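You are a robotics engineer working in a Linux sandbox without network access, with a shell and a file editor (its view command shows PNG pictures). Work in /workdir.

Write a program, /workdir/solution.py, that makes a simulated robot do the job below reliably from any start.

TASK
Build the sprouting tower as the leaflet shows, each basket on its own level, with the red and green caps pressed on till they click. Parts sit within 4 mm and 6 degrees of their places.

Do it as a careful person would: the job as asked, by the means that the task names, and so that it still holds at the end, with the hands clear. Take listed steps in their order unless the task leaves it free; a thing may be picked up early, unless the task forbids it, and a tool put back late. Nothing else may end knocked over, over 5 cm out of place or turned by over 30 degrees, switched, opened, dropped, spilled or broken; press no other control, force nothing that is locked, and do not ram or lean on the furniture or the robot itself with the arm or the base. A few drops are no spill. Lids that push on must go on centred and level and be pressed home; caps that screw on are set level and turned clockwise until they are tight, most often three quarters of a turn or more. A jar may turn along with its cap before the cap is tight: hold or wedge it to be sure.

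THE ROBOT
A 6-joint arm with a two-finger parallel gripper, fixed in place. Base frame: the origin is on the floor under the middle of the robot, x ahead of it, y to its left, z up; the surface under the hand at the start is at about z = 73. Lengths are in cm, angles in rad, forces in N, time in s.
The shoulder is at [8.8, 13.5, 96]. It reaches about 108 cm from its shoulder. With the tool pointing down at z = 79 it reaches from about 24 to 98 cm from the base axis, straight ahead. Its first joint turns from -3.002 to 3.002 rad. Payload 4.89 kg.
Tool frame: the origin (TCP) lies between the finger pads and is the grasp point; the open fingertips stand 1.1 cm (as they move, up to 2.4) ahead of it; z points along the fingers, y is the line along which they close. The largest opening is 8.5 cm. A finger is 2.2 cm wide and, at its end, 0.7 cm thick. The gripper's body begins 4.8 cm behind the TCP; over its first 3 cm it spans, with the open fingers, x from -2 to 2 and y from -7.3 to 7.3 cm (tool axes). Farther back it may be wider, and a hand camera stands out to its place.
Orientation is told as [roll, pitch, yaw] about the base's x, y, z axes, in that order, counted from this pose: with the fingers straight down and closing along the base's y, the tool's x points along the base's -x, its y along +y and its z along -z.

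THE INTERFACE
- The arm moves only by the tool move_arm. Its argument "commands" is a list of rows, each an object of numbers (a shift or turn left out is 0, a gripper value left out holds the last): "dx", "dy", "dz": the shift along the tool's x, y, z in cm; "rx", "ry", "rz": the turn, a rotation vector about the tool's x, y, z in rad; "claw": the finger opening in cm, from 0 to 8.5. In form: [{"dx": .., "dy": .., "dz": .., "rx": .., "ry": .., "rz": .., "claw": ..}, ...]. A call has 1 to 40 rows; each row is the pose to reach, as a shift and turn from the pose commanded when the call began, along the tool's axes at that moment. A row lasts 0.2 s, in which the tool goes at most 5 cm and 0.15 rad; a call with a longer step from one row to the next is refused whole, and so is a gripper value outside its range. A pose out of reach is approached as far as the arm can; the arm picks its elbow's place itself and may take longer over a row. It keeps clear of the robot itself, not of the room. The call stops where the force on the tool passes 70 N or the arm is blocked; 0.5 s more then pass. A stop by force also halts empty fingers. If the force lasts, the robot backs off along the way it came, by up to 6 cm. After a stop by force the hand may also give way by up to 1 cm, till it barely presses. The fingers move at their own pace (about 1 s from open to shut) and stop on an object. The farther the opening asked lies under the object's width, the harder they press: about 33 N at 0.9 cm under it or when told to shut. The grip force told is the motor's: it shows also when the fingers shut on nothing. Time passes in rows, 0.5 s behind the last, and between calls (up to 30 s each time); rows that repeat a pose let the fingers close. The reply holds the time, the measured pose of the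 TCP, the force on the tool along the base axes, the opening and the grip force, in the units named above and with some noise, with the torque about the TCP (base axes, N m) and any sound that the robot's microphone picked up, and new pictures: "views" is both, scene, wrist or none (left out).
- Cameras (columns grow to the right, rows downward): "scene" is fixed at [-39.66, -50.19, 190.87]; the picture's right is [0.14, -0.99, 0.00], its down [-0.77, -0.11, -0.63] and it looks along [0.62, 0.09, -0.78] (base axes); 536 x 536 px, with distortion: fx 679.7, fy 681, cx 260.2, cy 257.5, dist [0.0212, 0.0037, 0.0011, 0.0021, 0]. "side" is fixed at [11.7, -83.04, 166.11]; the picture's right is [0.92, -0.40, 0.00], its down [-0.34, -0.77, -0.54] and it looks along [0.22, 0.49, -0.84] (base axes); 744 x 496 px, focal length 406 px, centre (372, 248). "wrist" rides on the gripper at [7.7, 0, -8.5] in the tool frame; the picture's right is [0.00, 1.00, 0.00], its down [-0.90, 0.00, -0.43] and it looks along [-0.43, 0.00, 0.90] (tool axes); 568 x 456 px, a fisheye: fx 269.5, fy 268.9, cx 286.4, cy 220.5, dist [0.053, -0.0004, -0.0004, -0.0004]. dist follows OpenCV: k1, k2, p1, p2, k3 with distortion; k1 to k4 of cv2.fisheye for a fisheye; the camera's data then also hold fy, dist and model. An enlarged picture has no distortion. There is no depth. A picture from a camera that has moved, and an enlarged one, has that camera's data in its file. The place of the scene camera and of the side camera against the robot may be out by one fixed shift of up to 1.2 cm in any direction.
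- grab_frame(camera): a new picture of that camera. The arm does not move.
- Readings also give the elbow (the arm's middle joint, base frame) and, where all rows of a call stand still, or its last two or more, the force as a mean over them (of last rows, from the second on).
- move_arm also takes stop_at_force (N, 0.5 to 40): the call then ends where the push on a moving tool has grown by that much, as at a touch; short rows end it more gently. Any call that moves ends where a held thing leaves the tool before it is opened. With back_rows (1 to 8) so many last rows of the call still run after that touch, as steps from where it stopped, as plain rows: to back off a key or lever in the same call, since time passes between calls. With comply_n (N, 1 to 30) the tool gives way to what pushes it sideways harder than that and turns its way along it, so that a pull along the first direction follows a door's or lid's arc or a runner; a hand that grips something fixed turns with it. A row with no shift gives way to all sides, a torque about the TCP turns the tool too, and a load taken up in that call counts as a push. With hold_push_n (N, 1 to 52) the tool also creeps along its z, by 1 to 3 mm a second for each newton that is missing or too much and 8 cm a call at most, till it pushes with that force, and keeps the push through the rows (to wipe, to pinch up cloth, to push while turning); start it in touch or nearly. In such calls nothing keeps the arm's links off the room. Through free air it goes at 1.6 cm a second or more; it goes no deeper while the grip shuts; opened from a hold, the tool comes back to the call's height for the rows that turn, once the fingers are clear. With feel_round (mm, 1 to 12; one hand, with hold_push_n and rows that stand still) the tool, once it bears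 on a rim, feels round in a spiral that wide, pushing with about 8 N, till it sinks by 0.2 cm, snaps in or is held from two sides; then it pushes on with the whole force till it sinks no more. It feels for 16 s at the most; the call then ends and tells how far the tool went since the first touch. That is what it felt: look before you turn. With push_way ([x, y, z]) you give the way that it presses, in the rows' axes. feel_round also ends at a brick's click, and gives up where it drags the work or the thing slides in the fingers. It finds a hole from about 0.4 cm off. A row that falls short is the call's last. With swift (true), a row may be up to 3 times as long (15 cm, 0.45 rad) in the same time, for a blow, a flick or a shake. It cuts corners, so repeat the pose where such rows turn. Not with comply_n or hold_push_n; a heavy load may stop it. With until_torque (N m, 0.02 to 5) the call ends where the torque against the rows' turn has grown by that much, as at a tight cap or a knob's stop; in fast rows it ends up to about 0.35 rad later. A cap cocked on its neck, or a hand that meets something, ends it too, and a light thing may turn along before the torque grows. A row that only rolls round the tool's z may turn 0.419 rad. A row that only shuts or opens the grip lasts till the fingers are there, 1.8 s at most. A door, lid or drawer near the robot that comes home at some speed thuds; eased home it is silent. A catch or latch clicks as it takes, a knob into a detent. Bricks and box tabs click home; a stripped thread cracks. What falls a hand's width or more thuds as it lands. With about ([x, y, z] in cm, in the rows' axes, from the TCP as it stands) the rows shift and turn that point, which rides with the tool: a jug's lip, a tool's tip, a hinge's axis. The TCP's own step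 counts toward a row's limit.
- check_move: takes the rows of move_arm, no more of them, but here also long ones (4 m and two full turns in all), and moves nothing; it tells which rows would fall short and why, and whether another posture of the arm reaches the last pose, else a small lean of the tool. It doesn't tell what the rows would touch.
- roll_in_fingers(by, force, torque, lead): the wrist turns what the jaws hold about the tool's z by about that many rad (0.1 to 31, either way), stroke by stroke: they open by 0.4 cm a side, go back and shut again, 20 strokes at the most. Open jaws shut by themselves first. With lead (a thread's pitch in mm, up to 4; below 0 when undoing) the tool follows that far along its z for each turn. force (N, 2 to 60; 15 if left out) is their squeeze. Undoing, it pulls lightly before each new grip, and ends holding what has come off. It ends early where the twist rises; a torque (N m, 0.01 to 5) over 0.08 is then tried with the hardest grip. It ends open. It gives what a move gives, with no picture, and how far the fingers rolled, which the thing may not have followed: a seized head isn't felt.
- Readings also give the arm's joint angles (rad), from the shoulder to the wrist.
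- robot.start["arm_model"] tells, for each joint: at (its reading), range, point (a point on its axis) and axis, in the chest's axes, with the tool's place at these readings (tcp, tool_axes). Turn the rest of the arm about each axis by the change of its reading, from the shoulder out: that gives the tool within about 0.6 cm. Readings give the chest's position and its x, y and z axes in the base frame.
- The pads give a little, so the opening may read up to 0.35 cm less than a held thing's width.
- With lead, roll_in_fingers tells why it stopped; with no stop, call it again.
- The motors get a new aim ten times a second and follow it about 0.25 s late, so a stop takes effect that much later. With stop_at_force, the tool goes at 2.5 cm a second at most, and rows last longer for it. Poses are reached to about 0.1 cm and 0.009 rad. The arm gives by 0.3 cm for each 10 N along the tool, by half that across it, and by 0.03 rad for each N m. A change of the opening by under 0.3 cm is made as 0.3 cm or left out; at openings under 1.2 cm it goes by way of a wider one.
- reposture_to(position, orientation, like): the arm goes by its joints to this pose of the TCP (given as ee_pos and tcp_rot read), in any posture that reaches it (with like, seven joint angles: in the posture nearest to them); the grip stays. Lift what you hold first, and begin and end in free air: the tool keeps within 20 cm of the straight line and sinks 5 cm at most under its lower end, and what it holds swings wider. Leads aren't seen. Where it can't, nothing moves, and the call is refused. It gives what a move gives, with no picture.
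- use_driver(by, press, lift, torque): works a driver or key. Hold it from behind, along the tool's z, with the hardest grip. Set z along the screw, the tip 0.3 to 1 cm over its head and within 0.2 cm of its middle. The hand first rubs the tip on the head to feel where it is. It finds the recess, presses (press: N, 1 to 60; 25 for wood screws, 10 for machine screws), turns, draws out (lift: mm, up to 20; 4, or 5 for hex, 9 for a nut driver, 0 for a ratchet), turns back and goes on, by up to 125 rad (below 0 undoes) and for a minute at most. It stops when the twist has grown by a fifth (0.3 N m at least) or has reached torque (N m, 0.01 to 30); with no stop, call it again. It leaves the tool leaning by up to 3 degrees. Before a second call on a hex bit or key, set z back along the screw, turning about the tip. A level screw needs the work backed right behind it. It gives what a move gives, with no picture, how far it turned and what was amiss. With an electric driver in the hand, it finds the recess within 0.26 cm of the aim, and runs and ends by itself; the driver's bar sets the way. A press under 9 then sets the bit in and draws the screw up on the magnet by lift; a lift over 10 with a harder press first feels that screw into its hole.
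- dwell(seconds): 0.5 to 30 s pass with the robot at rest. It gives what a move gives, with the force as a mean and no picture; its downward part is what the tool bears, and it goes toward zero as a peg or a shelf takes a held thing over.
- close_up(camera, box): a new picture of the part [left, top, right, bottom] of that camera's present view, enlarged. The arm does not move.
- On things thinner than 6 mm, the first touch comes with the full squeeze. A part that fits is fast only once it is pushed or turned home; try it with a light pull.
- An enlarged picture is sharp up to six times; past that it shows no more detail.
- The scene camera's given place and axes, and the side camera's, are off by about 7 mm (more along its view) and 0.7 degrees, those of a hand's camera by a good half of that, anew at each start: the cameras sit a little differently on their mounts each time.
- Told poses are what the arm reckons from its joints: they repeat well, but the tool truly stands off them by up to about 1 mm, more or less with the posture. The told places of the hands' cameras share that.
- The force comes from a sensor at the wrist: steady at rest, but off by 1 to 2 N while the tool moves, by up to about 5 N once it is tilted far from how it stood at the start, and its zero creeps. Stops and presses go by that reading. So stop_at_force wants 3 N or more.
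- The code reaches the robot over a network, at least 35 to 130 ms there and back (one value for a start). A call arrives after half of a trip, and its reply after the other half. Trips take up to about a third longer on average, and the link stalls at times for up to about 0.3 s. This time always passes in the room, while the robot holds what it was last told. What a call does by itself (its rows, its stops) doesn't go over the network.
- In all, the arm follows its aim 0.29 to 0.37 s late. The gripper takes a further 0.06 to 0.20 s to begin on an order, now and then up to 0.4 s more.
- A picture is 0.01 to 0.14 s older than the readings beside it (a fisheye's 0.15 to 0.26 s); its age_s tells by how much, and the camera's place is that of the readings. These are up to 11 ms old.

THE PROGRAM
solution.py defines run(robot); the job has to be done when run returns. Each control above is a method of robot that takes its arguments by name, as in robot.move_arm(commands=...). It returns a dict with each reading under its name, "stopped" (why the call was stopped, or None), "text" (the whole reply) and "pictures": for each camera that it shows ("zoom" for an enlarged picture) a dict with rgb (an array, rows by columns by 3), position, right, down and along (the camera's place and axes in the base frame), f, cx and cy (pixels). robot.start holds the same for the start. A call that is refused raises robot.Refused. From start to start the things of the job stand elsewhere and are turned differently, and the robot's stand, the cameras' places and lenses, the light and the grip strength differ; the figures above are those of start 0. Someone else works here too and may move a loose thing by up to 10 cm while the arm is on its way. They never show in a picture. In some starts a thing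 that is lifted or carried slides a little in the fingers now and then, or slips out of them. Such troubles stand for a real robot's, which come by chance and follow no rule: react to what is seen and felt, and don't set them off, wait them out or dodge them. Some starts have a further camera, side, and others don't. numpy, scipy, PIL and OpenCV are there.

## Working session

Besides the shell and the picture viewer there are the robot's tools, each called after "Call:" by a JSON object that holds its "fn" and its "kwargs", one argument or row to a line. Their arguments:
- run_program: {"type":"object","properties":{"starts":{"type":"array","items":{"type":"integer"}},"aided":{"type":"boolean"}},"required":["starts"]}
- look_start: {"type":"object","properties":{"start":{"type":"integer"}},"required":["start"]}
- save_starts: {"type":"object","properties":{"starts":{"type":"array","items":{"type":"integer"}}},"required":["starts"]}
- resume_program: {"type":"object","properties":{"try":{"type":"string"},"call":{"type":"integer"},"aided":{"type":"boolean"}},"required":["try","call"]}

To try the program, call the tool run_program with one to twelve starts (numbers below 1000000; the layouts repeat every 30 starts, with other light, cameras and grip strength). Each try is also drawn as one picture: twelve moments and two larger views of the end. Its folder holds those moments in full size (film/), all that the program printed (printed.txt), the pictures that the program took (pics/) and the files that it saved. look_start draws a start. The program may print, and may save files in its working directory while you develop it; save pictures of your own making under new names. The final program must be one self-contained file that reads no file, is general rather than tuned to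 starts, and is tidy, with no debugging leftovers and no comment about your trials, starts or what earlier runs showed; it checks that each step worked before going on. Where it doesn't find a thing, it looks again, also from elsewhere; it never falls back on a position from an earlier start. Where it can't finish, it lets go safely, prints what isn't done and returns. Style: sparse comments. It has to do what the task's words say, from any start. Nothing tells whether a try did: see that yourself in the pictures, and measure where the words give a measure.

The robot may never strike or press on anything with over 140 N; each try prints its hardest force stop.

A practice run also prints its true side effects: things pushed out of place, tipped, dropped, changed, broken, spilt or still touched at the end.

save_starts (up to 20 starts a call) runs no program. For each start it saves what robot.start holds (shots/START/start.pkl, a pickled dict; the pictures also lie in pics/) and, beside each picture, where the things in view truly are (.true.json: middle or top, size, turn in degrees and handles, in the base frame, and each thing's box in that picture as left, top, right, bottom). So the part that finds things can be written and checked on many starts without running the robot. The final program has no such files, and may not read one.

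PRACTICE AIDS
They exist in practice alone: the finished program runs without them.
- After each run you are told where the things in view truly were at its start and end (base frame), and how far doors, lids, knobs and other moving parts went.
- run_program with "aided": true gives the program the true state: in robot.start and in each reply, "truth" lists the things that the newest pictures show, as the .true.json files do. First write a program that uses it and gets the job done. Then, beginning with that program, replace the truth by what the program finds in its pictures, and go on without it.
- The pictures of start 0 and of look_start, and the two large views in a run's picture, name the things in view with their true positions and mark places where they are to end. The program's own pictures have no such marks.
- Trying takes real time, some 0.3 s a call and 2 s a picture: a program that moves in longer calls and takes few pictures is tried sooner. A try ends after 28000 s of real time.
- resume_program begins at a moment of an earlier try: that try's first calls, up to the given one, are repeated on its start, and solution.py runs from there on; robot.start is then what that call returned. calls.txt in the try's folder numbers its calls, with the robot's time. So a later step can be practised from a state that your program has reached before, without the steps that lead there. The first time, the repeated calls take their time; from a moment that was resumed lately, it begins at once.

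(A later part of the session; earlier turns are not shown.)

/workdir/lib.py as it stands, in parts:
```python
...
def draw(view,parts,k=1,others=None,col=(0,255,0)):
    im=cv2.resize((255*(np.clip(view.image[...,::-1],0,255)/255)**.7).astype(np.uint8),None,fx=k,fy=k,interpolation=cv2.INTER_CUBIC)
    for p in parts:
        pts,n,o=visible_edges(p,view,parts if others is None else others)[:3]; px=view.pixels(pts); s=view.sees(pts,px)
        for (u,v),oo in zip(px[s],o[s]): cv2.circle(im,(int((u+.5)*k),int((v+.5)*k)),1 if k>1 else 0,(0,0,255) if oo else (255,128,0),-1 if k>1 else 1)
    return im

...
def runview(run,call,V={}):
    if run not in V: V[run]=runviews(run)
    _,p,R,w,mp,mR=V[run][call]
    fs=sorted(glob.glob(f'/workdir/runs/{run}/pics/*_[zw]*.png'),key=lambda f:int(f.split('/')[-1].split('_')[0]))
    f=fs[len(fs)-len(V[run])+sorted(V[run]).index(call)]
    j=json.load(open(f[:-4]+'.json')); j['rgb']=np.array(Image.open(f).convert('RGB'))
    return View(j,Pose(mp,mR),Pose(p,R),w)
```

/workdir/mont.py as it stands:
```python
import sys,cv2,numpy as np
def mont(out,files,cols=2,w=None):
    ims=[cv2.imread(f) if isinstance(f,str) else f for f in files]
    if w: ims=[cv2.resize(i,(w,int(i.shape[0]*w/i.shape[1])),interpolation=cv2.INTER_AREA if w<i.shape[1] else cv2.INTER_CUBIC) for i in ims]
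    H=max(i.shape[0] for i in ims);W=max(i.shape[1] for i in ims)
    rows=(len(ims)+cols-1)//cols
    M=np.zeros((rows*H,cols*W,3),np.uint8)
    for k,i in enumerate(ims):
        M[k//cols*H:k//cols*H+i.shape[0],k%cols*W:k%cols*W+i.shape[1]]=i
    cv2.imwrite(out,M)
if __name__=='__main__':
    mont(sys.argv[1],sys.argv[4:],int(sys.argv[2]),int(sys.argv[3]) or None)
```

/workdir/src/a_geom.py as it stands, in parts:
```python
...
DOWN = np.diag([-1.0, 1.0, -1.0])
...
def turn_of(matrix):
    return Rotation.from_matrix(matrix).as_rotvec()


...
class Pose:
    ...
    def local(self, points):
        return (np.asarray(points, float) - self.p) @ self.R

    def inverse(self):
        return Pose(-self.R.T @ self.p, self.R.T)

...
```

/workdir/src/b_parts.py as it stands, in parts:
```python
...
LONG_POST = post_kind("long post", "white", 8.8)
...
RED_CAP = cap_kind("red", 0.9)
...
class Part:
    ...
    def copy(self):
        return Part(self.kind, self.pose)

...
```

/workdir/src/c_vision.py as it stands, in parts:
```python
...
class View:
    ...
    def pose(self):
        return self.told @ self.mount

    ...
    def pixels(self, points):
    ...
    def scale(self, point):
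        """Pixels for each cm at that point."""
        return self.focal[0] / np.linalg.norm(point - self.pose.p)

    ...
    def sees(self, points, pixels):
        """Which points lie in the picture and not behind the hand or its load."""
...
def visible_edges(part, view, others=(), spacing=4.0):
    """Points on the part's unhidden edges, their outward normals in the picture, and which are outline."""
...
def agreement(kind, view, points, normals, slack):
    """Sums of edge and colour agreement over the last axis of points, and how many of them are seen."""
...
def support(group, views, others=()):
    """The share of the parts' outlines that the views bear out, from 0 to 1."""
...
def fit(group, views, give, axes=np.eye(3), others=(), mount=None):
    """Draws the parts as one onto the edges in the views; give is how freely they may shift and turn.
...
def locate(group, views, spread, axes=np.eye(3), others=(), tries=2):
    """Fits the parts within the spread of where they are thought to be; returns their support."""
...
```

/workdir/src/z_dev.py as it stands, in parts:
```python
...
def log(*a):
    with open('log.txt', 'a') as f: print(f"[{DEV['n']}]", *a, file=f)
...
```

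Call:
{"fn": "run_program", "kwargs": {
  "starts": [1,2,3,4]
}}

```text
start 1: the program ran to its end; ended at 918 s after 589 calls; force stops 0; side effects: none; picture: runs/010_start1/film.png
truly, at the start (base frame, cm): sprouting tower base middle [44.3, -20.9, 75.3], turned 164.0 degrees; wheatgrass basket middle [25.1, -58.6, 76.3], turned -138.0 degrees; long post middle [52.0, 0.3, 79.1], turned -133.0 degrees; long post middle [56.1, -3.5, 79.1], turned -133.0 degrees; long post middle [55.8, 4.3, 79.1], turned -133.0 degrees; sprouting dish middle [68.5, 9.5, 74.6], turned -133.0 degrees; red cabbage basket middle [21.2, -31.8, 76.3], turned -102.0 degrees; short post middle [86.7, -0.5, 78.0], turned -133.0 degrees; short post middle [82.7, 3.2, 78.0], turned -133.0 degrees; short post middle [83.0, -4.6, 78.0], turned -133.0 degrees; sprouting dish middle [74.1, -11.3, 74.6], turned 150.0 degrees; wheat grain basket middle [35.2, -49.7, 76.3], turned -90.0 degrees; clear dome middle [11.6, -43.1, 77.7], turned -138.0 degrees; siphon cap middle [40.5, -41.9, 74.4], turned 58.0 degrees; siphon cap middle [18.9, -54.7, 74.4], turned 81.0 degrees; post cap middle [28.8, -42.2, 74.5], turned -20.0 degrees
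truly, at the end (base frame, cm): sprouting tower base middle [44.3, -20.9, 75.3], turned 164.0 degrees; wheatgrass basket middle [44.4, -20.8, 77.2], turned -139.0 degrees; long post middle [51.3, -19.2, 81.8], turned 165.0 degrees; long post middle [42.4, -27.7, 81.8], turned -104.0 degrees; long post middle [39.5, -15.8, 81.8], turned -134.0 degrees; sprouting dish middle [44.0, -22.2, 86.1], turned 163.0 degrees; red cabbage basket middle [44.4, -20.9, 88.2], turned -104.0 degrees; short post middle [42.4, -27.7, 90.5], turned -123.0 degrees; short post middle [51.3, -19.3, 90.5], turned -164.0 degrees; short post middle [39.5, -15.8, 90.5], turned -176.0 degrees; sprouting dish middle [44.0, -22.2, 93.7], turned 164.0 degrees; wheat grain basket middle [44.4, -20.9, 95.8], turned -91.0 degrees; clear dome middle [44.4, -20.9, 97.2], turned -139.0 degrees; siphon cap middle [44.4, -20.9, 86.6], turned 103.0 degrees; siphon cap middle [44.4, -20.9, 94.2], turned 28.0 degrees; post cap middle [39.5, -15.8, 94.8], turned -47.0 degrees
real 1442 steps done 17

start 2: the program ran to its end; ended at 1011 s after 637 calls; force stops 0; side effects: none; picture: runs/010_start2/film.png
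truly, at the start (base frame, cm): sprouting tower base middle [54.6, -32.6, 75.3], turned -168.0 degrees; wheatgrass basket middle [39.2, -68.4, 76.3], turned -15.0 degrees; long post middle [62.5, -8.5, 79.1], turned -136.0 degrees; long post middle [66.3, -12.5, 79.1], turned -136.0 degrees; long post middle [66.5, -4.7, 79.1], turned -136.0 degrees; sprouting dish middle [79.5, -0.2, 74.6], turned -136.0 degrees; red cabbage basket middle [33.2, -43.1, 76.3], turned -135.0 degrees; short post middle [97.1, -11.3, 78.0], turned -136.0 degrees; short post middle [93.3, -7.3, 78.0], turned -136.0 degrees; short post middle [93.1, -15.1, 78.0], turned -136.0 degrees; sprouting dish middle [83.1, -19.8, 74.6], turned 129.0 degrees; wheat grain basket middle [46.6, -57.9, 76.3], turned 149.0 degrees; clear dome middle [20.9, -56.2, 77.7], turned -135.0 degrees; siphon cap middle [24.0, -46.5, 74.4], turned 107.0 degrees; siphon cap middle [32.2, -76.0, 74.4], turned -112.0 degrees; post cap middle [40.7, -48.4, 74.5], turned 62.0 degrees
truly, at the end (base frame, cm): sprouting tower base middle [54.6, -32.6, 75.3], turned -168.0 degrees; wheatgrass basket middle [54.6, -32.7, 77.2], turned -17.0 degrees; long post middle [59.9, -27.9, 81.8], turned -168.0 degrees; long post middle [56.2, -39.6, 81.8], turned -110.0 degrees; long post middle [47.9, -30.5, 81.8], turned -138.0 degrees; sprouting dish middle [55.0, -34.0, 86.1], turned -168.0 degrees; red cabbage basket middle [54.7, -32.7, 88.2], turned -140.0 degrees; short post middle [56.2, -39.7, 90.5], turned -94.0 degrees; short post middle [60.0, -27.9, 90.5], turned -139.0 degrees; short post middle [47.9, -30.6, 90.5], turned -155.0 degrees; sprouting dish middle [55.0, -34.0, 93.7], turned -168.0 degrees;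 wheat grain basket middle [54.7, -32.8, 95.8], turned 161.0 degrees; clear dome middle [54.7, -32.7, 97.2], turned -123.0 degrees; siphon cap middle [54.7, -32.7, 86.6], turned -9.0 degrees; siphon cap middle [54.7, -32.7, 94.2], turned 138.0 degrees; post cap middle [47.9, -30.6, 94.8], turned 55.0 degrees
[136] TROUBLE in travel the arm stopped on its way: stopped in row 32: the held thing left the tool; the commanded pose is now the measured one
[137] lost red cap [73.6   2.48 79.73]
[143] took in [('red cap', [78.6, 1.2, 74.4], 1.6)]
[214] TROUBLE in place the red cap did not go on to its seat
[222] TROUBLE in place the red cap did not go on to its seat
[246] TROUBLE in place the red cap did not go on to its seat
real 1651 steps done 17

start 3: the program ran to its end; ended at 990 s after 657 calls; force stops 0; side effects: none; picture: runs/010_start3/film.png
truly, at the start (base frame, cm): sprouting tower base middle [53.5, -34.4, 75.3], turned 130.0 degrees; wheatgrass basket middle [38.5, -74.6, 76.3], turned -135.0 degrees; long post middle [67.6, -12.4, 79.1], turned -134.0 degrees; long post middle [71.6, -16.2, 79.1], turned -134.0 degrees; long post middle [71.5, -8.4, 79.1], turned -134.0 degrees; sprouting dish middle [84.4, -3.6, 74.6], turned -134.0 degrees; red cabbage basket middle [35.4, -46.4, 76.3], turned 118.0 degrees; short post middle [102.3, -14.1, 78.0], turned -134.0 degrees; short post middle [98.4, -10.3, 78.0], turned -134.0 degrees; short post middle [98.5, -18.0, 78.0], turned -134.0 degrees; sprouting dish middle [86.0, -23.4, 74.6], turned -134.0 degrees; wheat grain basket middle [48.5, -61.7, 76.3], turned -49.0 degrees; clear dome middle [25.0, -63.4, 77.7], turned -118.0 degrees; siphon cap middle [43.0, -69.7,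 74.4], turned -136.0 degrees; siphon cap middle [56.7, -54.6, 73.9], turned -146.0 degrees; post cap middle [28.0, -77.5, 74.0], turned -161.0 degrees
truly, at the end (base frame, cm): sprouting tower base middle [53.5, -34.4, 75.3], turned 130.0 degrees; wheatgrass basket middle [53.6, -34.4, 77.2], turned -140.0 degrees; long post middle [52.3, -27.4, 81.8], turned -141.0 degrees; long post middle [60.2, -36.8, 81.8], turned 146.0 degrees; long post middle [48.1, -38.9, 81.8], turned -139.0 degrees; sprouting dish middle [54.8, -34.9, 86.1], turned -110.0 degrees; red cabbage basket middle [53.5, -34.4, 88.2], turned 128.0 degrees; short post middle [60.3, -36.9, 90.5], turned 161.0 degrees; short post middle [52.3, -27.4, 90.5], turned -170.0 degrees; short post middle [48.1, -39.0, 90.5], turned -139.0 degrees; sprouting dish middle [54.8, -34.9, 93.7], turned -110.0 degrees; wheat grain basket middle [53.5, -34.4, 95.8], turned -32.0 degrees; clear dome middle [53.5, -34.4, 97.2], turned -108.0 degrees; siphon cap middle [53.5, -34.4, 94.2], turned 144.0 degrees; siphon cap middle [53.5, -34.5, 86.6], turned 165.0 degrees; post cap middle [60.3, -36.9, 94.8], turned 10.0 degrees
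[391] moved yellow basket [ 48.49 -61.5   76.49] [ 39.48 -65.59  76.29]
[499] found tower [ 53.53 -34.27  73.  ] 1.745
real 1570 steps done 17

start 4: the program ran to its end; ended at 243 s after 122 calls; force stops 0; side effects: none; picture: runs/010_start4/film.png
truly, at the start (base frame, cm): sprouting tower base middle [61.8, -28.5, 75.3], turned 54.0 degrees; wheatgrass basket middle [44.4, -69.2, 76.3], turned 120.0 degrees; long post middle [70.5, -9.2, 79.1], turned -132.0 degrees; long post middle [74.5, -12.9, 79.1], turned -132.0 degrees; long post middle [74.2, -5.1, 79.1], turned -132.0 degrees; sprouting dish middle [86.9, 0.2, 74.6], turned -132.0 degrees; red cabbage basket middle [46.6, -39.6, 76.3], turned 118.0 degrees; short post middle [105.2, -9.8, 78.0], turned -132.0 degrees; short post middle [101.1, -6.1, 78.0], turned -132.0 degrees; short post middle [101.5, -13.8, 78.0], turned -132.0 degrees; sprouting dish middle [89.2, -19.5, 74.6], turned -132.0 degrees; wheat grain basket middle [55.8, -58.6, 76.3], turned -6.0 degrees; clear dome middle [32.3, -50.6, 77.7], turned -145.0 degrees; siphon cap middle [54.5, -44.9, 74.4], turned -144.0 degrees; siphon cap middle [47.4, -51.9, 74.4], turned 56.0 degrees; post cap middle [44.9, -56.3, 74.5], turned -114.0 degrees
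truly, at the end (base frame, cm): sprouting tower base middle [61.8, -28.5, 75.3], turned 54.0 degrees; wheatgrass basket middle [61.9, -28.5, 77.2], turned 114.0 degrees; long post middle [78.9, -16.5, 74.7], turned 34.0 degrees; long post middle [74.5, -12.9, 79.1], turned -132.0 degrees; long post middle [74.2, -5.1, 79.1], turned -132.0 degrees; sprouting dish middle [86.9, 0.2, 74.6], turned -132.0 degrees; red cabbage basket middle [46.6, -39.6, 76.3], turned 118.0 degrees; short post middle [105.2, -9.8, 78.0], turned -132.0 degrees; short post middle [101.1, -6.1, 78.0], turned -132.0 degrees; short post middle [101.5, -13.8, 78.0], turned -132.0 degrees; sprouting dish middle [89.2, -19.5, 74.6], turned -132.0 degrees; wheat grain basket middle [55.8, -58.6, 76.3], turned -6.0 degrees; clear dome middle [32.3, -50.6, 77.7], turned -145.0 degrees; siphon cap middle [54.5, -44.9, 74.4], turned -144.0 degrees; siphon cap middle [47.4, -51.9, 74.4], turned 56.0 degrees; post cap middle [44.9, -56.3, 74.5], turned -114.0 degrees
[66] TROUBLE in check_hold the long post is not seen in the hand
[70] TROUBLE in check_hold the long post is not seen in the hand
[74] TROUBLE in check_hold the long post is not seen in the hand
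[78] TROUBLE in check_hold the long post is not seen in the hand
[82] TROUBLE in check_hold the long post is not seen in the hand
[86] TROUBLE in check_hold the long post is not seen in the hand
[90] TROUBLE in check_hold the long post is not seen in the hand
[94] TROUBLE in check_hold the long post is not seen in the hand
[98] TROUBLE in check_hold the long post is not seen in the hand
[102] TROUBLE in check_hold the long post is not seen in the hand
[106] TROUBLE in check_hold the long post is not seen in the hand
[110] TROUBLE in check_hold the long post is not seen in the hand
Stopped: the long post is not seen in the hand. Not done: long post, long post, long post, dish, red cap, purple basket, short post, short post, short post, dish, red cap, yellow basket, dome, green cap, green cap, green cap.
[114] TROUBLE in check_hold the long post is not seen in the hand
[118] TROUBLE in check_hold the long post is not seen in the hand
[119] lost long post [80.78 -9.61 84.01]
real 336 steps done 1
```

```bash
cd /workdir && grep -v "] check\|^\[[0-9]*\]    " runs/010_start4/log.txt | sed -n '/=== state saved; tower 1/,/^\[74\]/p' | cut -c1-220; ls runs/010_start4/o00[5-7]*; python mont.py tmp/a.png 4 380 $(ls runs/010_start4/o00[5-7]*.jpg | head -4)
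```

```text
[50] === state saved; tower 1 green basket real 178 sim 127.6
[52] move 3.4000000000000004 t 129.9 [ 61.94 -28.56  83.8 ] F [-0.1, -0.8, 0.3] w 3.44 0.0 
[54]  refresh short post 0.48 [101.27  -6.16  73.5 ]
[54]  refresh short post 0.38 [101.62 -13.95  73.5 ]
[55]  fit study long post 1 0.96 [70.56 -9.26 73.46] d [-0.02  0.04 -0.04] [-0.  0. -0.] view 55
[58] move {'stop_at_force': 5} t 140.2 [70.57 -9.3  81.55] F [0.0, -0.4, 0.6] w 3.44 0.1 
[59] move 0.9 t 142.4 [70.58 -9.29 81.56] F [0.2, -0.3, 0.5] w 1.8 21.5 
[60] picked long post posture [-0.35 63.81 84.55  0.    0.    0.35] stretch 55
[63]  fit check_hold long post 1 0.78 [ 68.67 -26.21  79.13] d [-0.61 -0.01  1.16] [  0.2 -11.9  -0.1] view 63
[66]  fit check_hold long post 1 0.44 [ 68.29 -25.65  80.32] d [ 0.04 -0.03  0.02] [ 0.3 -0.1  0. ] view 66
[66]  fit check_hold long post 1 0.43 [ 68.29 -25.65  80.32] d [ 0.05 -0.03  0.02] [ 0.3 -0.1  0. ] view 66
[66] TROUBLE in check_hold the long post is not seen in the hand
[70]  fit check_hold long post 1 0.48 [ 68.3  -25.68  79.87] d [-0.13 -0.05  0.39] [ 0.3 -1.  -0. ] view 70
[70]  fit check_hold long post 1 0.45 [ 68.29 -25.59  80.28] d [ 0.03 -0.05  0.01] [ 0.3 -0.1  0. ] view 70
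[70] TROUBLE in check_hold the long post is not seen in the hand
[74]  fit check_hold long post 1 0.45 [ 68.3  -25.68  79.9 ] d [-0.13 -0.05  0.34] [ 0.4 -1.  -0. ] view 74
runs/010_start4/o0050.jpg
runs/010_start4/o0055.jpg
runs/010_start4/o0063.jpg
runs/010_start4/o0066.jpg
runs/010_start4/o0070.jpg
runs/010_start4/o0074.jpg
runs/010_start4/o0078.jpg
```

View /workdir/tmp/a.png

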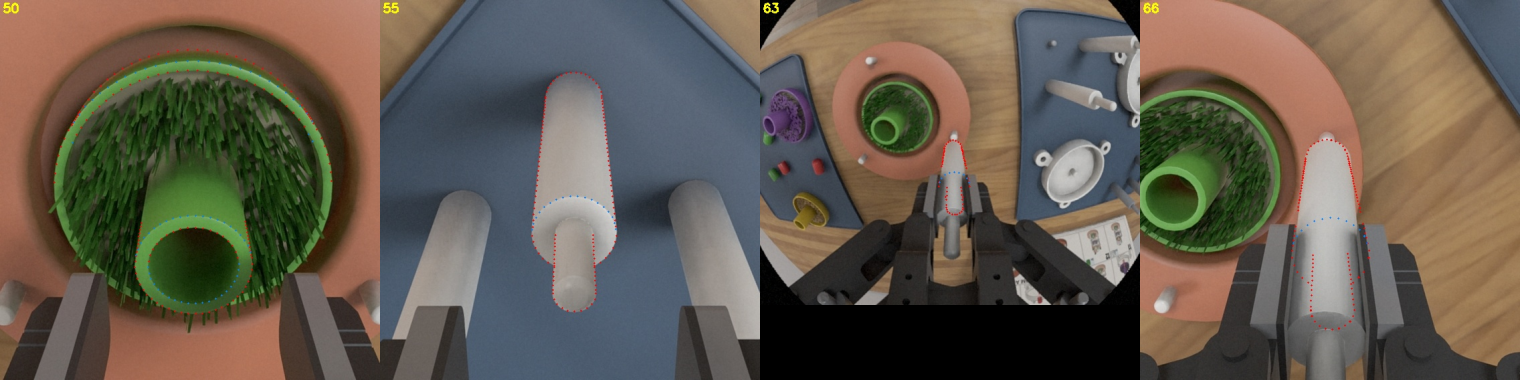

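```bash
cd /workdir && cat t6.py | head -40; cat > t8.py <<'E'
from lib import *
ims=[]
for call in (63,66):
    v=runview('010_start4',call)
    held=Pose((0,0,8.05),DOWN)
    p=Part(LONG_POST,v.hand@held); 
    print(call,'scale',v.scale(p.middle),'nominal',support([p],[v]))
    q=p.copy(); fit([q],[v],[.25,.05,.4,.005,.08,0],v.hand.R); print(' fit',support([q],[v]),v.hand.local(q.pose.p),turn_of((v.hand.inverse()@q.pose).R@DOWN)*57)
    pts,n,o=visible_edges(q,v); px=v.pixels(pts); s=v.sees(pts,px)
    sc=np.array([agreement(LONG_POST,v,pts[i:i+1],n[i:i+1],1)[0] for i in range(len(pts))])
    k=3 if call==63 else 1
    im=draw(v,[],k)
    for (a,b),g,ss in zip(px,sc,s): cv2.circle(im,(int((a+.5)*k),int((b+.5)*k)),2,(0,int(255*g),int(255*(1-g))) if ss else (255,0,0),-1)
    if k==3: im=im[3*180:3*420,3*200:3*380]
    ims.append(cv2.resize(im,None,fx=700/im.shape[0],fy=700/im.shape[0]))
cv2.imwrite('tmp/a.png',np.hstack(ims))
E
python t8.py
```

```text
from lib import *
K={k.name:k for k in [*KIT,BASE,PIN]}
D=pickle.load(open('hold.pkl','rb')); rng=np.random.default_rng(0); tot=[]
for r,c,k,p,R,tw in D:
    k=K[k]
    if not k.slender: continue
    v=runview(r,c); true=Part(k,Pose(p,R)); tw=[Part(K[n],Pose(a,b)) for n,a,b in tw]; H=v.hand.R
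    s0=locate([true],[v],[.1,.1,.1,.01,.02,0],H,tw); errs=[]; false=0
    for i in range(5):
        q=true.copy(); displace([q],rng.uniform(-1,1,6)*[.3,.03,.6,0,.12,0]*(i>0),H)
        s=locate([q],[v],[.5,.1,.8,.01,.16,0],H,tw,4); e=np.linalg.norm(v.hand.local(q.pose.p)[:2]-v.hand.local(true.pose.p)[:2]); errs.append(e); tot.append(e)
        if e>.25: false=max(false,s)
    q=true.copy(); rummage([q],[v],[.9,.1,1.3,.02,.35,0],H,tw,rng); s=locate([q],[v],[.3,.1,.3,.01,.1,0],H,tw,1)
    if np.linalg.norm(q.skin-true.skin,axis=1).max()>.5: false=max(false,s)
    print(r[-1],c,k.name[:5],'%.2f f%.2f'%(s0,false),np.round(errs,2),end=' | ' if len(tot)%10 else '\n')
print('\n',np.percentile(tot,[50,80,90,95,100]))
63 scale 20.953764753617122 nominal 0.6022350832083726
 fit 0.5838100914078291 [0.04 0.01 7.98] [-0.54  0.36 -0.  ]
66 scale 51.75357391083801 nominal 0.6192953825747366
 fit 0.6726319650328425 [0.06 0.02 8.08] [-0.5   0.64 -0.  ]
```

View /workdir/tmp/a.png

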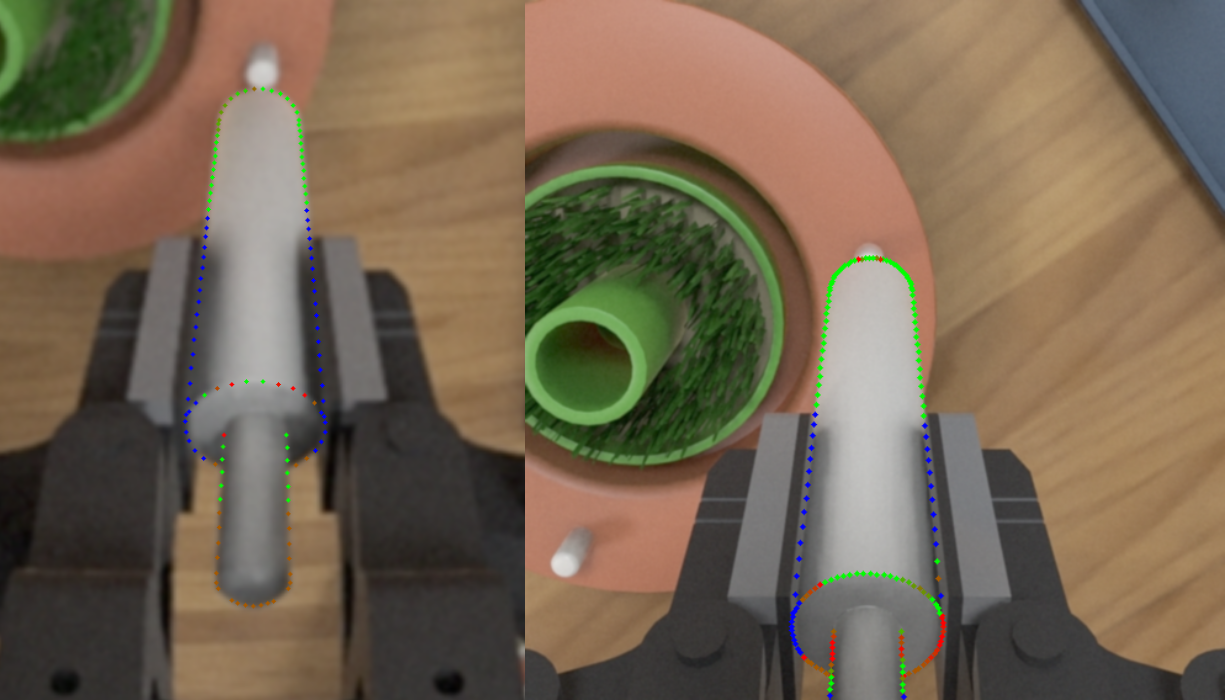

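```bash
cd /workdir && cat t4.py; grep -h "check_hold" runs/010_start[123]/log.txt | awk '{k=$4" "$5; if ($5 ~ /^[0-9]/) {k=$4; s=$6} else s=$7; a[k]=a[k]" "s} END{for(k in a) print k":"a[k]}'; grep -h "fit line_up" runs/010_start[123]/log.txt | awk '{printf "%s ", $(/post/?7:6)}'; echo; grep -h "fit sits" runs/010_start[123]/log.txt | awk '{k=$4" "$5; if ($5 ~ /^[0-9]/) {k=$4; s=$6} else s=$7; a[k]=a[k]" "s} END{for(k in a) print k":"a[k]}'; grep -v "] check" runs/010_start2/log.txt | sed -n '/^\[20[0-9]\]/,/^\[262\]/p' | cut -c1-190 | head -50
```

```text
from lib import *
import re
K={k.name:k for k in [*KIT,BASE,PIN]}
def cases(run,who='check_hold'):
    states={int(f[-8:-4]):pickle.load(open(f,'rb')) for f in glob.glob(f'runs/{run}/state*.pkl')}
    seen=set()
    for l in open(f'runs/{run}/log.txt'):
        m=re.match(r'\[(\d+)\]  fit '+who+r' ([a-z ]+) 1 ([\d.]+) \[(.*?)\]',l)
        if not m or m[1] in seen: continue
        seen.add(m[1]); c=int(m[1]); st=states[max(k for k in states if k<c)]
        tower=[Part(K[n],Pose(p,R)) for n,p,R in st['tower']]
        yield c,K[m[2]],float(m[3]),np.array(m[4].split(),float),tower
def dataset():
  for run,skip in (('008_start0',(179,)),('008_start1',(119,377))):
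    for c,k,s,p,tower in cases(run):
        if c in skip or (run[-1]=='1' and c>380): continue
        v=runview(run,c); part=Part(k,upright(*p,tower[0].pose.yaw))
        s=locate([part],[v],[.1,.1,.1,.02,.05,.03*bool(k.folds)],v.hand.R,tower)
        if s>.5: yield run,c,v,part,tower,s
if __name__=='__main__':
    for run,c,v,part,tower,s in dataset(): print(run[-1],c,part.kind.name,'%.2f'%s,'f %.0f'%v.focal[0],v.size,'scale %.0f'%v.scale(part.middle),'lean %.2f'%part.pose.lean)
red cap: 0.91 0.74 0.87 0.90 0.89 0.91 0.67 0.68 0.84 0.90 0.70 0.79 0.72 0.88 0.90 0.84 0.83 0.86 0.88
green basket: 0.94 0.93 0.93
dish: 0.85 0.91 0.88 0.82 0.90 0.96
short post: 0.85 0.66 0.69 0.80 0.73 0.84 0.82 0.83 0.80
green cap: 0.75 0.87 0.76 0.88 0.75 0.81 0.84 0.88 0.91 0.91 0.69 0.90 0.93 0.92 0.92 0.62 0.92 0.93 0.61 0.87
dome: 0.84 0.77 0.82
yellow basket: 0.95 0.92 0.95
purple basket: 0.94 0.93 0.93
long post: 0.86 0.61 0.56 0.61 0.59 0.67 0.70 0.68 0.80
0.85 0.88 0.83 0.76 0.90 0.84 0.85 0.80 0.79 0.77 0.88 0.85 0.88 0.86 0.83 0.84 0.79 0.92 0.75 0.78 0.62 0.83 0.83 0.76 0.81 0.76 0.83 0.77 0.85 0.80 0.81 0.76 0.81 0.78 0.81 0.81 0.77 0.94 0.85 0.76 0.67 0.82 0.87 0.82 0.85 0.83 0.89 0.88 0.86 0.89 0.89 0.77 0.76 0.82 0.78 
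red cap: 0.74 0.83 0.79 0.84 0.39 0.56 0.94 0.85 0.94 0.74 0.78 0.73 0.78
green basket: 0.79 0.86 0.76 0.87 0.82 0.89
dish: 0.89 0.90 0.91 0.93 0.89 0.90 0.79 0.86 0.85 0.88 0.89 0.92
short post: 0.83 0.85 0.60 0.86 0.71 0.92 0.79 0.91 0.65 0.82 0.81 0.89 0.75 0.90 0.78 0.87 0.78 0.86
green cap: 0.72 0.89 0.82 0.84 0.70 0.82 0.75 0.87 0.80 0.81 0.72 0.79 0.79 0.84 0.85 0.86 0.70 0.86
dome: 0.82 0.87 0.73 0.84 0.86 0.90
yellow basket: 0.93 0.94 0.92 0.93 0.92 0.92
purple basket: 0.91 0.93 0.87 0.92 0.89 0.93
long post: 0.81 0.83 0.57 0.83 0.46 0.83 0.59 0.86 0.53 0.87 0.56 0.86 0.64 0.87 0.67 0.84 0.87 0.82
[200]  fit study red cap 1 0.88 [73.71  2.36 73.53] d [ 0.   -0.04  0.03] [-0. -0.  0.] view 200
[200]  fit study red cap 1 0.90 [73.69  2.38 75.67] d [-0.02 -0.02 -0.23] [-0. -0.  0.] view 200
[203] move {'stop_at_force': 5} t 335.5 [73.74  2.36 76.83] F [-0.2, -0.1, 1.1] w 3.39 0.0 
[204] move 0.9 t 337.2 [73.74  2.36 76.83] F [-0.2, 0.1, 1.2] w 1.79 26.5 
[205] picked red cap posture [-0.16 66.46 79.84  0.   -0.   -0.36] stretch 57
[208]  fit check_hold red cap 1 0.67 [ 54.57 -32.49  89.73] d [ 0.09  0.04 -0.31] [ 0.3 -5.5 -0. ] view 208
[211]  fit check_hold red cap 1 0.68 [ 54.58 -32.55  89.63] d [ 0.04  0.   -0.12] [ 0.1 -1.8 -0. ] view 211
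[211]  fit line_up base 8 0.83 [ 54.72 -32.65  73.  ] d [ 0.06 -0.08  0.  ] [ 0. -0.  0.] view 211
[211] seat [ 54.72 -32.65  85.4 ] hand z 88.26
[213] move {'stop_at_force': 10} t 351.5 [ 55.13 -32.99  88.89] F [-0.6, 0.7, 2.7] w 1.79 26.7 stopped in row 14: touch
[214] TROUBLE in place the red cap did not go on to its seat
[218]  fit check_hold red cap 1 0.84 [ 54.75 -32.64  89.45] d [-0.03 -0.02  0.01] [ 0.1 -0.3 -0. ] view 218
[218]  fit line_up base 8 0.76 [ 54.73 -32.68  73.  ] d [ 0.   -0.03  0.  ] [0.  0.  0.2] view 218
[218] seat [ 54.73 -32.68  85.4 ] hand z 88.27
[220] move {'stop_at_force': 10} t 364.6 [ 54.96 -33.15  88.89] F [0.2, 0.9, 2.5] w 1.79 26.5 stopped in row 14: touch
[221] move {'hold_push_n': 8, 'push_way': [-0.1395431146442365, -0.008911823655157462, 0.9901758927354902], 'feel_round': 3} t 381.9 [ 55.09 -32.93  88.83] F [-1.5, -0.6, 7.8] w 1.79 26.3 th
[222] TROUBLE in place the red cap did not go on to its seat
[226]  fit check_hold red cap 1 0.90 [75.72 -3.7  76.73] d [ 0.07 -0.01 -0.14] [-0.  -2.8  0. ] view 226
[227] move {'stop_at_force': 4} t 393.8 [75.97 -4.19 76.87] F [0.2, -0.1, 0.6] w 1.79 26.4 stopped in row 10: touch
[228] move 2.79 t 395.3 [75.97 -4.18 76.87] F [-0.1, 0.3, 0.5] w 2.81 0.0 
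[231] move 3.4000000000000004 t 398.9 [76.   -4.18 80.5 ] F [0.1, 0.1, -0.7] w 3.39 0.0 
[234]  fit study red cap 1 0.93 [75.78 -3.81 73.51] d [ 0.09 -0.13  0.01] [-0. -0.  0.] view 234
[234]  fit study red cap 1 0.92 [75.76 -3.79 75.66] d [ 0.07 -0.11 -0.24] [-0. -0.  0.] view 234
[237] move {'stop_at_force': 5} t 406.2 [75.74 -3.76 76.85] F [-0.3, 0.2, 0.9] w 3.39 0.1 
[238] move 0.9 t 407.9 [75.73 -3.76 76.85] F [-0.4, 0.2, 0.8] w 1.76 30.6 
[239] picked red cap posture [-0.25 68.57 79.85 -0.   -0.   -0.54] stretch 59
[242]  fit check_hold red cap 1 0.70 [ 54.67 -32.59  89.39] d [-0.07  0.    0.1 ] [ 0.  -0.1 -0. ] view 242
[242]  fit line_up base 8 0.81 [ 54.74 -32.56  73.  ] d [0.02 0.12 0.  ] [-0.  -0.   0.1] view 242
[242] seat [ 54.74 -32.56  85.4 ] hand z 88.85
[244] move {'stop_at_force': 10} t 420.9 [ 54.67 -32.61  88.88] F [-0.5, 0.2, 1.1] w 1.72 30.5 stopped in row 18: touch
[245]  fit sits red cap 1 0.39 [ 54.63 -32.58  85.6 ] d [-0.11 -0.02  0.2 ] [ 0.2  1.  -0. ] view 245
[246] TROUBLE in place the red cap did not go on to its seat
[250]  fit check_hold red cap 1 0.79 [ 54.64 -32.53  89.79] d [ 0.07  0.03 -0.29] [ 0.2 -4.1  0. ] view 250
[250]  fit line_up base 8 0.76 [ 54.68 -32.58  73.  ] d [-0.06 -0.01  0.  ] [ 0. -0.  0.] view 250
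[250] seat [ 54.68 -32.58  85.4 ] hand z 88.56
[252] move {'stop_at_force': 10} t 434.9 [ 54.92 -32.56  88.9 ] F [-0.7, 0.4, 1.6] w 1.72 30.2 stopped in row 16: touch
[253]  fit sits red cap 1 0.56 [ 54.74 -32.65  85.72] d [ 0.06 -0.07  0.32] [-0.5 -0.1 -0. ] view 253
[254] move 2.76 t 436.5 [ 54.92 -32.56  88.9 ] F [-0.6, -0.1, 0.5] w 2.77 0.0 
[256]  fit sits red cap 1 0.94 [ 54.9  -32.54  85.35] d [ 0.21  0.03 -0.05] [ 1. -2.  0.] view 256
[258] move 0.0 t 440.4 [ 54.88 -32.52  92.08] F [-0.5, 0.4, -0.1] w 0.0 29.6 
[260] move {'stop_at_force': 5} t 446.9 [ 54.7  -32.54  90.31] F [-0.4, -0.4, 1.3] w 0.0 26.8 stopped in row 10: touch
[261] move {'hold_push_n': 22, 'push_way': [1.0842021724855044e-19, 0.0019999986666669337, 0.9999980000006669]} t 449.2 [ 54.75 -32.58  90.25] F [-2.0, 1.9, 23.4] w 0.0 27.2 
[262] move {'hold_push_n': 36, 'push_way': [0.004999979166692709, 0.0019999736667356835, 0.9999855000517083]} t 451.4 [ 54.75 -32.63  90.14] F [-3.6, 3.8, 36.1] w 0.0 26.2 heard: snap
```

```bash
cd /workdir && cat > t8.py <<'E'
from lib import *
ims=[]
for call in (208,242,250):
    v=runview('010_start2',call)
    held=Pose((0,0,76.85-73.5+0.08),DOWN)
    p=Part(RED_CAP,v.hand@held); 
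    q=p.copy(); s=locate([q],[v],[.5,.1,.8,.01,.16,0],v.hand.R,tries=4)
    print(call,'scale',v.scale(p.middle),'nominal',support([p],[v]),s,v.hand.local(q.pose.p),turn_of((v.hand.inverse()@q.pose).R@DOWN)*57)
    row=[]
    for r in (p,q):
      pts,n,o=visible_edges(r,v); px=v.pixels(pts); s=v.sees(pts,px)
      sc=np.array([agreement(RED_CAP,v,pts[i:i+1],n[i:i+1],1+int(v.scale(p.middle)/50))[0] for i in range(len(pts))])
      k=2
      im=draw(v,[],k)
      for (a,b),g,ss in zip(px,sc,s): cv2.circle(im,(int((a+.5)*k),int((b+.5)*k)),2,(0,int(255*g),0) if ss else (255,0,0),-1)
      c=(v.pixels(p.middle)*k).astype(int); im=cv2.copyMakeBorder(im,200,200,200,200,0)[c[1]+20:c[1]+380,c[0]+50:c[0]+350]
      ims.append(im)
cv2.imwrite('tmp/a.png',np.hstack(ims))
E
python t8.py
```

```text
208 scale 46.6834934237564 nominal 0.5395501733055481 0.6346857607699529 [-0.02  0.03  3.31] [-0.05 -1.66  0.  ]
242 scale 47.10800016677619 nominal 0.1548706560568015 0.6992778210322965 [-0.12  0.01  3.43] [-0.03 -0.28  0.  ]
250 scale 47.32110369388829 nominal 0.0363030050650896 0.7772651607046525 [-0.13  0.04  3.33] [-0.02 -1.61  0.  ]
```

View /workdir/tmp/a.png

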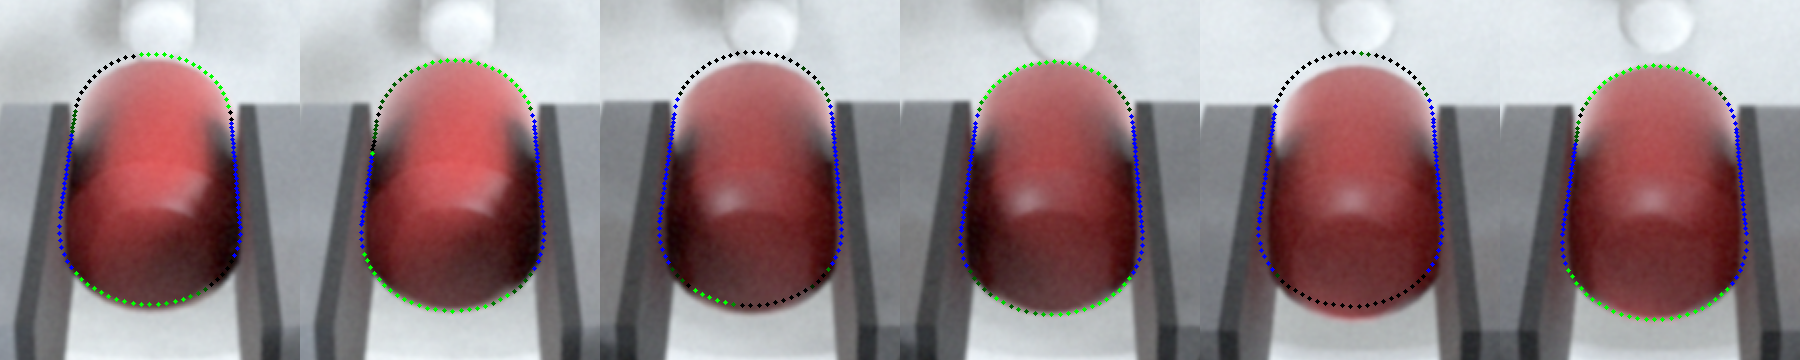

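```bash
cd /workdir && cat > slides.py <<'E'
import re,sys,glob,numpy as np
for f in sorted(sum([glob.glob(f'runs/{a}*/log.txt') for a in sys.argv[1:]],[])):
    out=[]
    for l in open(f):
        m=re.match(r'\[(\d+)\]  fit check_hold ([a-z ]+) 1 ([\d.]+) \[(.*?)\] d \[(.*?)\] \[(.*?)\]',l)
        if m:
            d=np.array(m[5].split(),float); r=np.array(m[6].split(),float)
            if np.abs(d).max()>.17 or np.abs(r).max()>1.5: out.append(f'{m[1]} {m[2]} {m[3]} x{d[0]:.2f} z{d[2]:.2f} r{r[1]:.0f}')
    print(f.split('/')[1],' | '.join(out))
E
python slides.py 008 010_start[123]; grep -v "] check" runs/010_start3/log.txt | sed -n '/^\[49[0-9]\]/,/^\[506\]/p' | cut -c1-170 | head -12;  grep -v "] check" runs/010_start3/log.txt | sed -n '/^\[38[5-9]\]/,/^\[400\]/p' | cut -c1-170 | head -12; grep -v "] check" runs/010_start2/log.txt | sed -n '/^\[12[0-9]\]/,/^\[143\]/p' | cut -c1-170 | head -14
```

```text
008_start0 297 short post 0.87 x0.05 z-0.23 r-0 | 322 dish 0.85 x0.04 z-0.04 r3 | 362 red cap 0.85 x0.01 z0.37 r-2 | 432 green cap 0.73 x-0.66 z2.15 r19 | 530 green cap 0.82 x-0.65 z2.07 r20 | 549 green cap 0.93 x-0.07 z0.14 r2
008_start1 88 long post 0.61 x-0.71 z1.51 r-13 | 119 long post 0.94 x0.05 z-0.73 r-6 | 162 long post 0.67 x-0.61 z1.38 r-11 | 295 red cap 0.79 x-0.12 z0.10 r-2 | 295 red cap 0.65 x-0.34 z2.56 r27 | 374 short post 0.77 x-0.44 z0.64 r-17 | 377 short post 0.73 x0.16 z-0.21 r1 | 600 short post 0.76 x-0.46 z0.70 r-18 | 607 short post 0.80 x-0.33 z0.52 r-18 | 610 short post 0.73 x-0.10 z0.26 r-1
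010_start1 505 green cap 0.76 x0.04 z-0.02 r-2 | 521 green cap 0.88 x0.03 z-0.36 r-1
010_start2 208 red cap 0.67 x0.09 z-0.31 r-6 | 211 red cap 0.68 x0.04 z-0.12 r-2 | 226 red cap 0.90 x0.07 z-0.14 r-3 | 250 red cap 0.79 x0.07 z-0.29 r-4 | 421 red cap 0.72 x0.08 z-0.13 r2 | 526 green cap 0.88 x-0.02 z-0.06 r-2 | 575 green cap 0.91 x-0.10 z0.23 r4
010_start3 187 red cap 0.90 x0.12 z-0.02 r-4 | 549 green cap 0.92 x-0.09 z0.19 r3 | 642 green cap 0.87 x-0.05 z-0.02 r-3
[490] move {'stop_at_force': 5} t 742.9 [ 42.46 -49.22  76.81] F [-0.6, 0.6, 0.6] w 3.6 0.1 
[491] move 1.1 t 744.5 [ 42.47 -49.23  76.81] F [-0.5, 0.8, 0.6] w 1.96 29.5 
[492] picked green cap posture [-1.15 59.75 79.82 -0.    0.    1.68] stretch 50
[495]  fit check_hold green cap 1 0.92 [ 52.48 -27.32  97.49] d [-0.03  0.07  0.05] [-0.2  1.1  0. ] view 495
[495]  fit line_up long post 8 0.77 [ 52.33 -27.3   76.2 ] d [ 0.02 -0.03 -0.  ] [-0.   0.  -0.4] view 495
[499]  fit find_tower base 18 0.93 [ 53.53 -34.27  73.  ] d [-0.02 -0.01  0.  ] [-0.  0. -0.] view 499
[499] found tower [ 53.53 -34.27  73.  ] 1.745
[502]  fit check_hold green cap 1 0.92 [ 52.3  -27.33  97.6 ] d [ 0.01 -0.05  0.01] [0.1 0.  0. ] view 502
[502]  fit line_up long post 8 0.76 [ 52.32 -27.29  76.2 ] d [ 0.02 -0.02 -0.  ] [-0.   0.  -0.5] view 502
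[502] seat [ 52.32 -27.29  93.6 ] hand z 96.97
[504] move {'stop_at_force': 10} t 775.4 [ 52.31 -27.25  97.04] F [-0.4, 0.6, 2.1] w 1.96 29.1 stopped in row 18: touch
[505]  fit sits green cap 1 0.79 [ 52.32 -27.18  93.79] d [0.   0.11 0.19] [0.4 0.5 0. ] view 505
[385] move {'hold_push_n': 22, 'push_way': [0.0029999955000020247, 0.0019999896666796834, 0.9999935000130415]} t 601.9 [ 53.55 -34.31  97.8 ] F [-1.8, 1.1, 22.8] w 0.0 28
[386] move {'hold_push_n': 36, 'push_way': [0.0059999640000648, -0.0019999626667989326, 0.9999800000906663]} t 604.4 [ 53.54 -34.34  97.69] F [-3.4, 2.7, 35.9] w 0.0 28.3
[387] === state saved; tower 12 red cap real 881 sim 606.9
[389] move 4.6 t 609.3 [ 53.51 -34.3  101.03] F [-0.6, 1.0, -0.1] w 4.6 0.1 
[391]  refresh yellow basket 0.00 [ 48.49 -61.5   73.69]
[391] moved yellow basket [ 48.49 -61.5   76.49] [ 39.48 -65.59  76.29]
[393] move 4.6 t 615.2 [ 48.62 -61.55  83.06] F [-0.6, 0.6, 0.6] w 4.6 0.1 
[396]  fit study yellow basket 1 0.94 [ 39.61 -65.51  73.52] d [ 0.15 -0.03  0.03] [-0. -0.  0.] view 396
[399] move {'stop_at_force': 5} t 623.2 [ 39.58 -65.55  79.89] F [-0.4, 1.0, 0.9] w 4.6 0.0 
[400] move 2.1 t 625.7 [ 39.58 -65.55  79.89] F [-0.5, 1.1, 0.7] w 2.89 37.0 
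[120]  fit sits dish 1 0.90 [ 54.72 -32.62  85.09] d [ 0.06 -0.05  0.09] [-0.  0. -0.] view 120
[120] === state saved; tower 5 dish real 315 sim 240.1
[122]  fit study red cap 1 0.95 [ 22.92 -46.83  74.47] d [ 0.04 -0.05 -0.  ] [ 0.  -0.   1.3] view 122
[122]  fit study red cap 1 0.68 [ 25.19 -46.13  74.51] d [0.01 0.01 0.03] [-0.   0.   1.3] view 122
[125] move 3.4000000000000004 t 246.2 [ 26.11 -51.78  84.58] F [0.0, -0.2, 0.6] w 3.39 0.0 
[128]  fit study red cap 1 0.96 [ 22.92 -46.79  74.8 ] d [0.01 0.04 0.4 ] [-0.  0. -0.] view 128
[128]  fit study red cap 1 0.68 [ 25.18 -46.1   74.79] d [-0.02  0.04  0.39] [-0.  -0.   0.1] view 128
[132] move {'stop_at_force': 5} t 256.5 [ 25.29 -46.05  76.75] F [0.4, 0.4, 1.5] w 3.39 0.0 
[133] move 0.9 t 258.2 [ 25.29 -46.05  76.75] F [0.4, 0.3, 1.5] w 1.76 23.1 
[134] picked red cap posture [-1.19 51.   79.79  0.05 -0.55  1.47] stretch 41
[136] move  t 266.7 [72.1   3.36 79.27] F [-1.1, -0.8, 1.2] w 0.23 0.2 stopped in row 32: the held thing left the tool; the commanded pose is now the measured one
[136] TROUBLE in travel the arm stopped on its way: stopped in row 32: the held thing left the tool; the commanded pose is now the measured one
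[137] lost red cap [73.6   2.48 79.73]
[143]  fit study red cap 1 0.71 [78.81  0.   74.39] d [-0.09  0.03  0.  ] [ 0. -0.  1.] view 143
```

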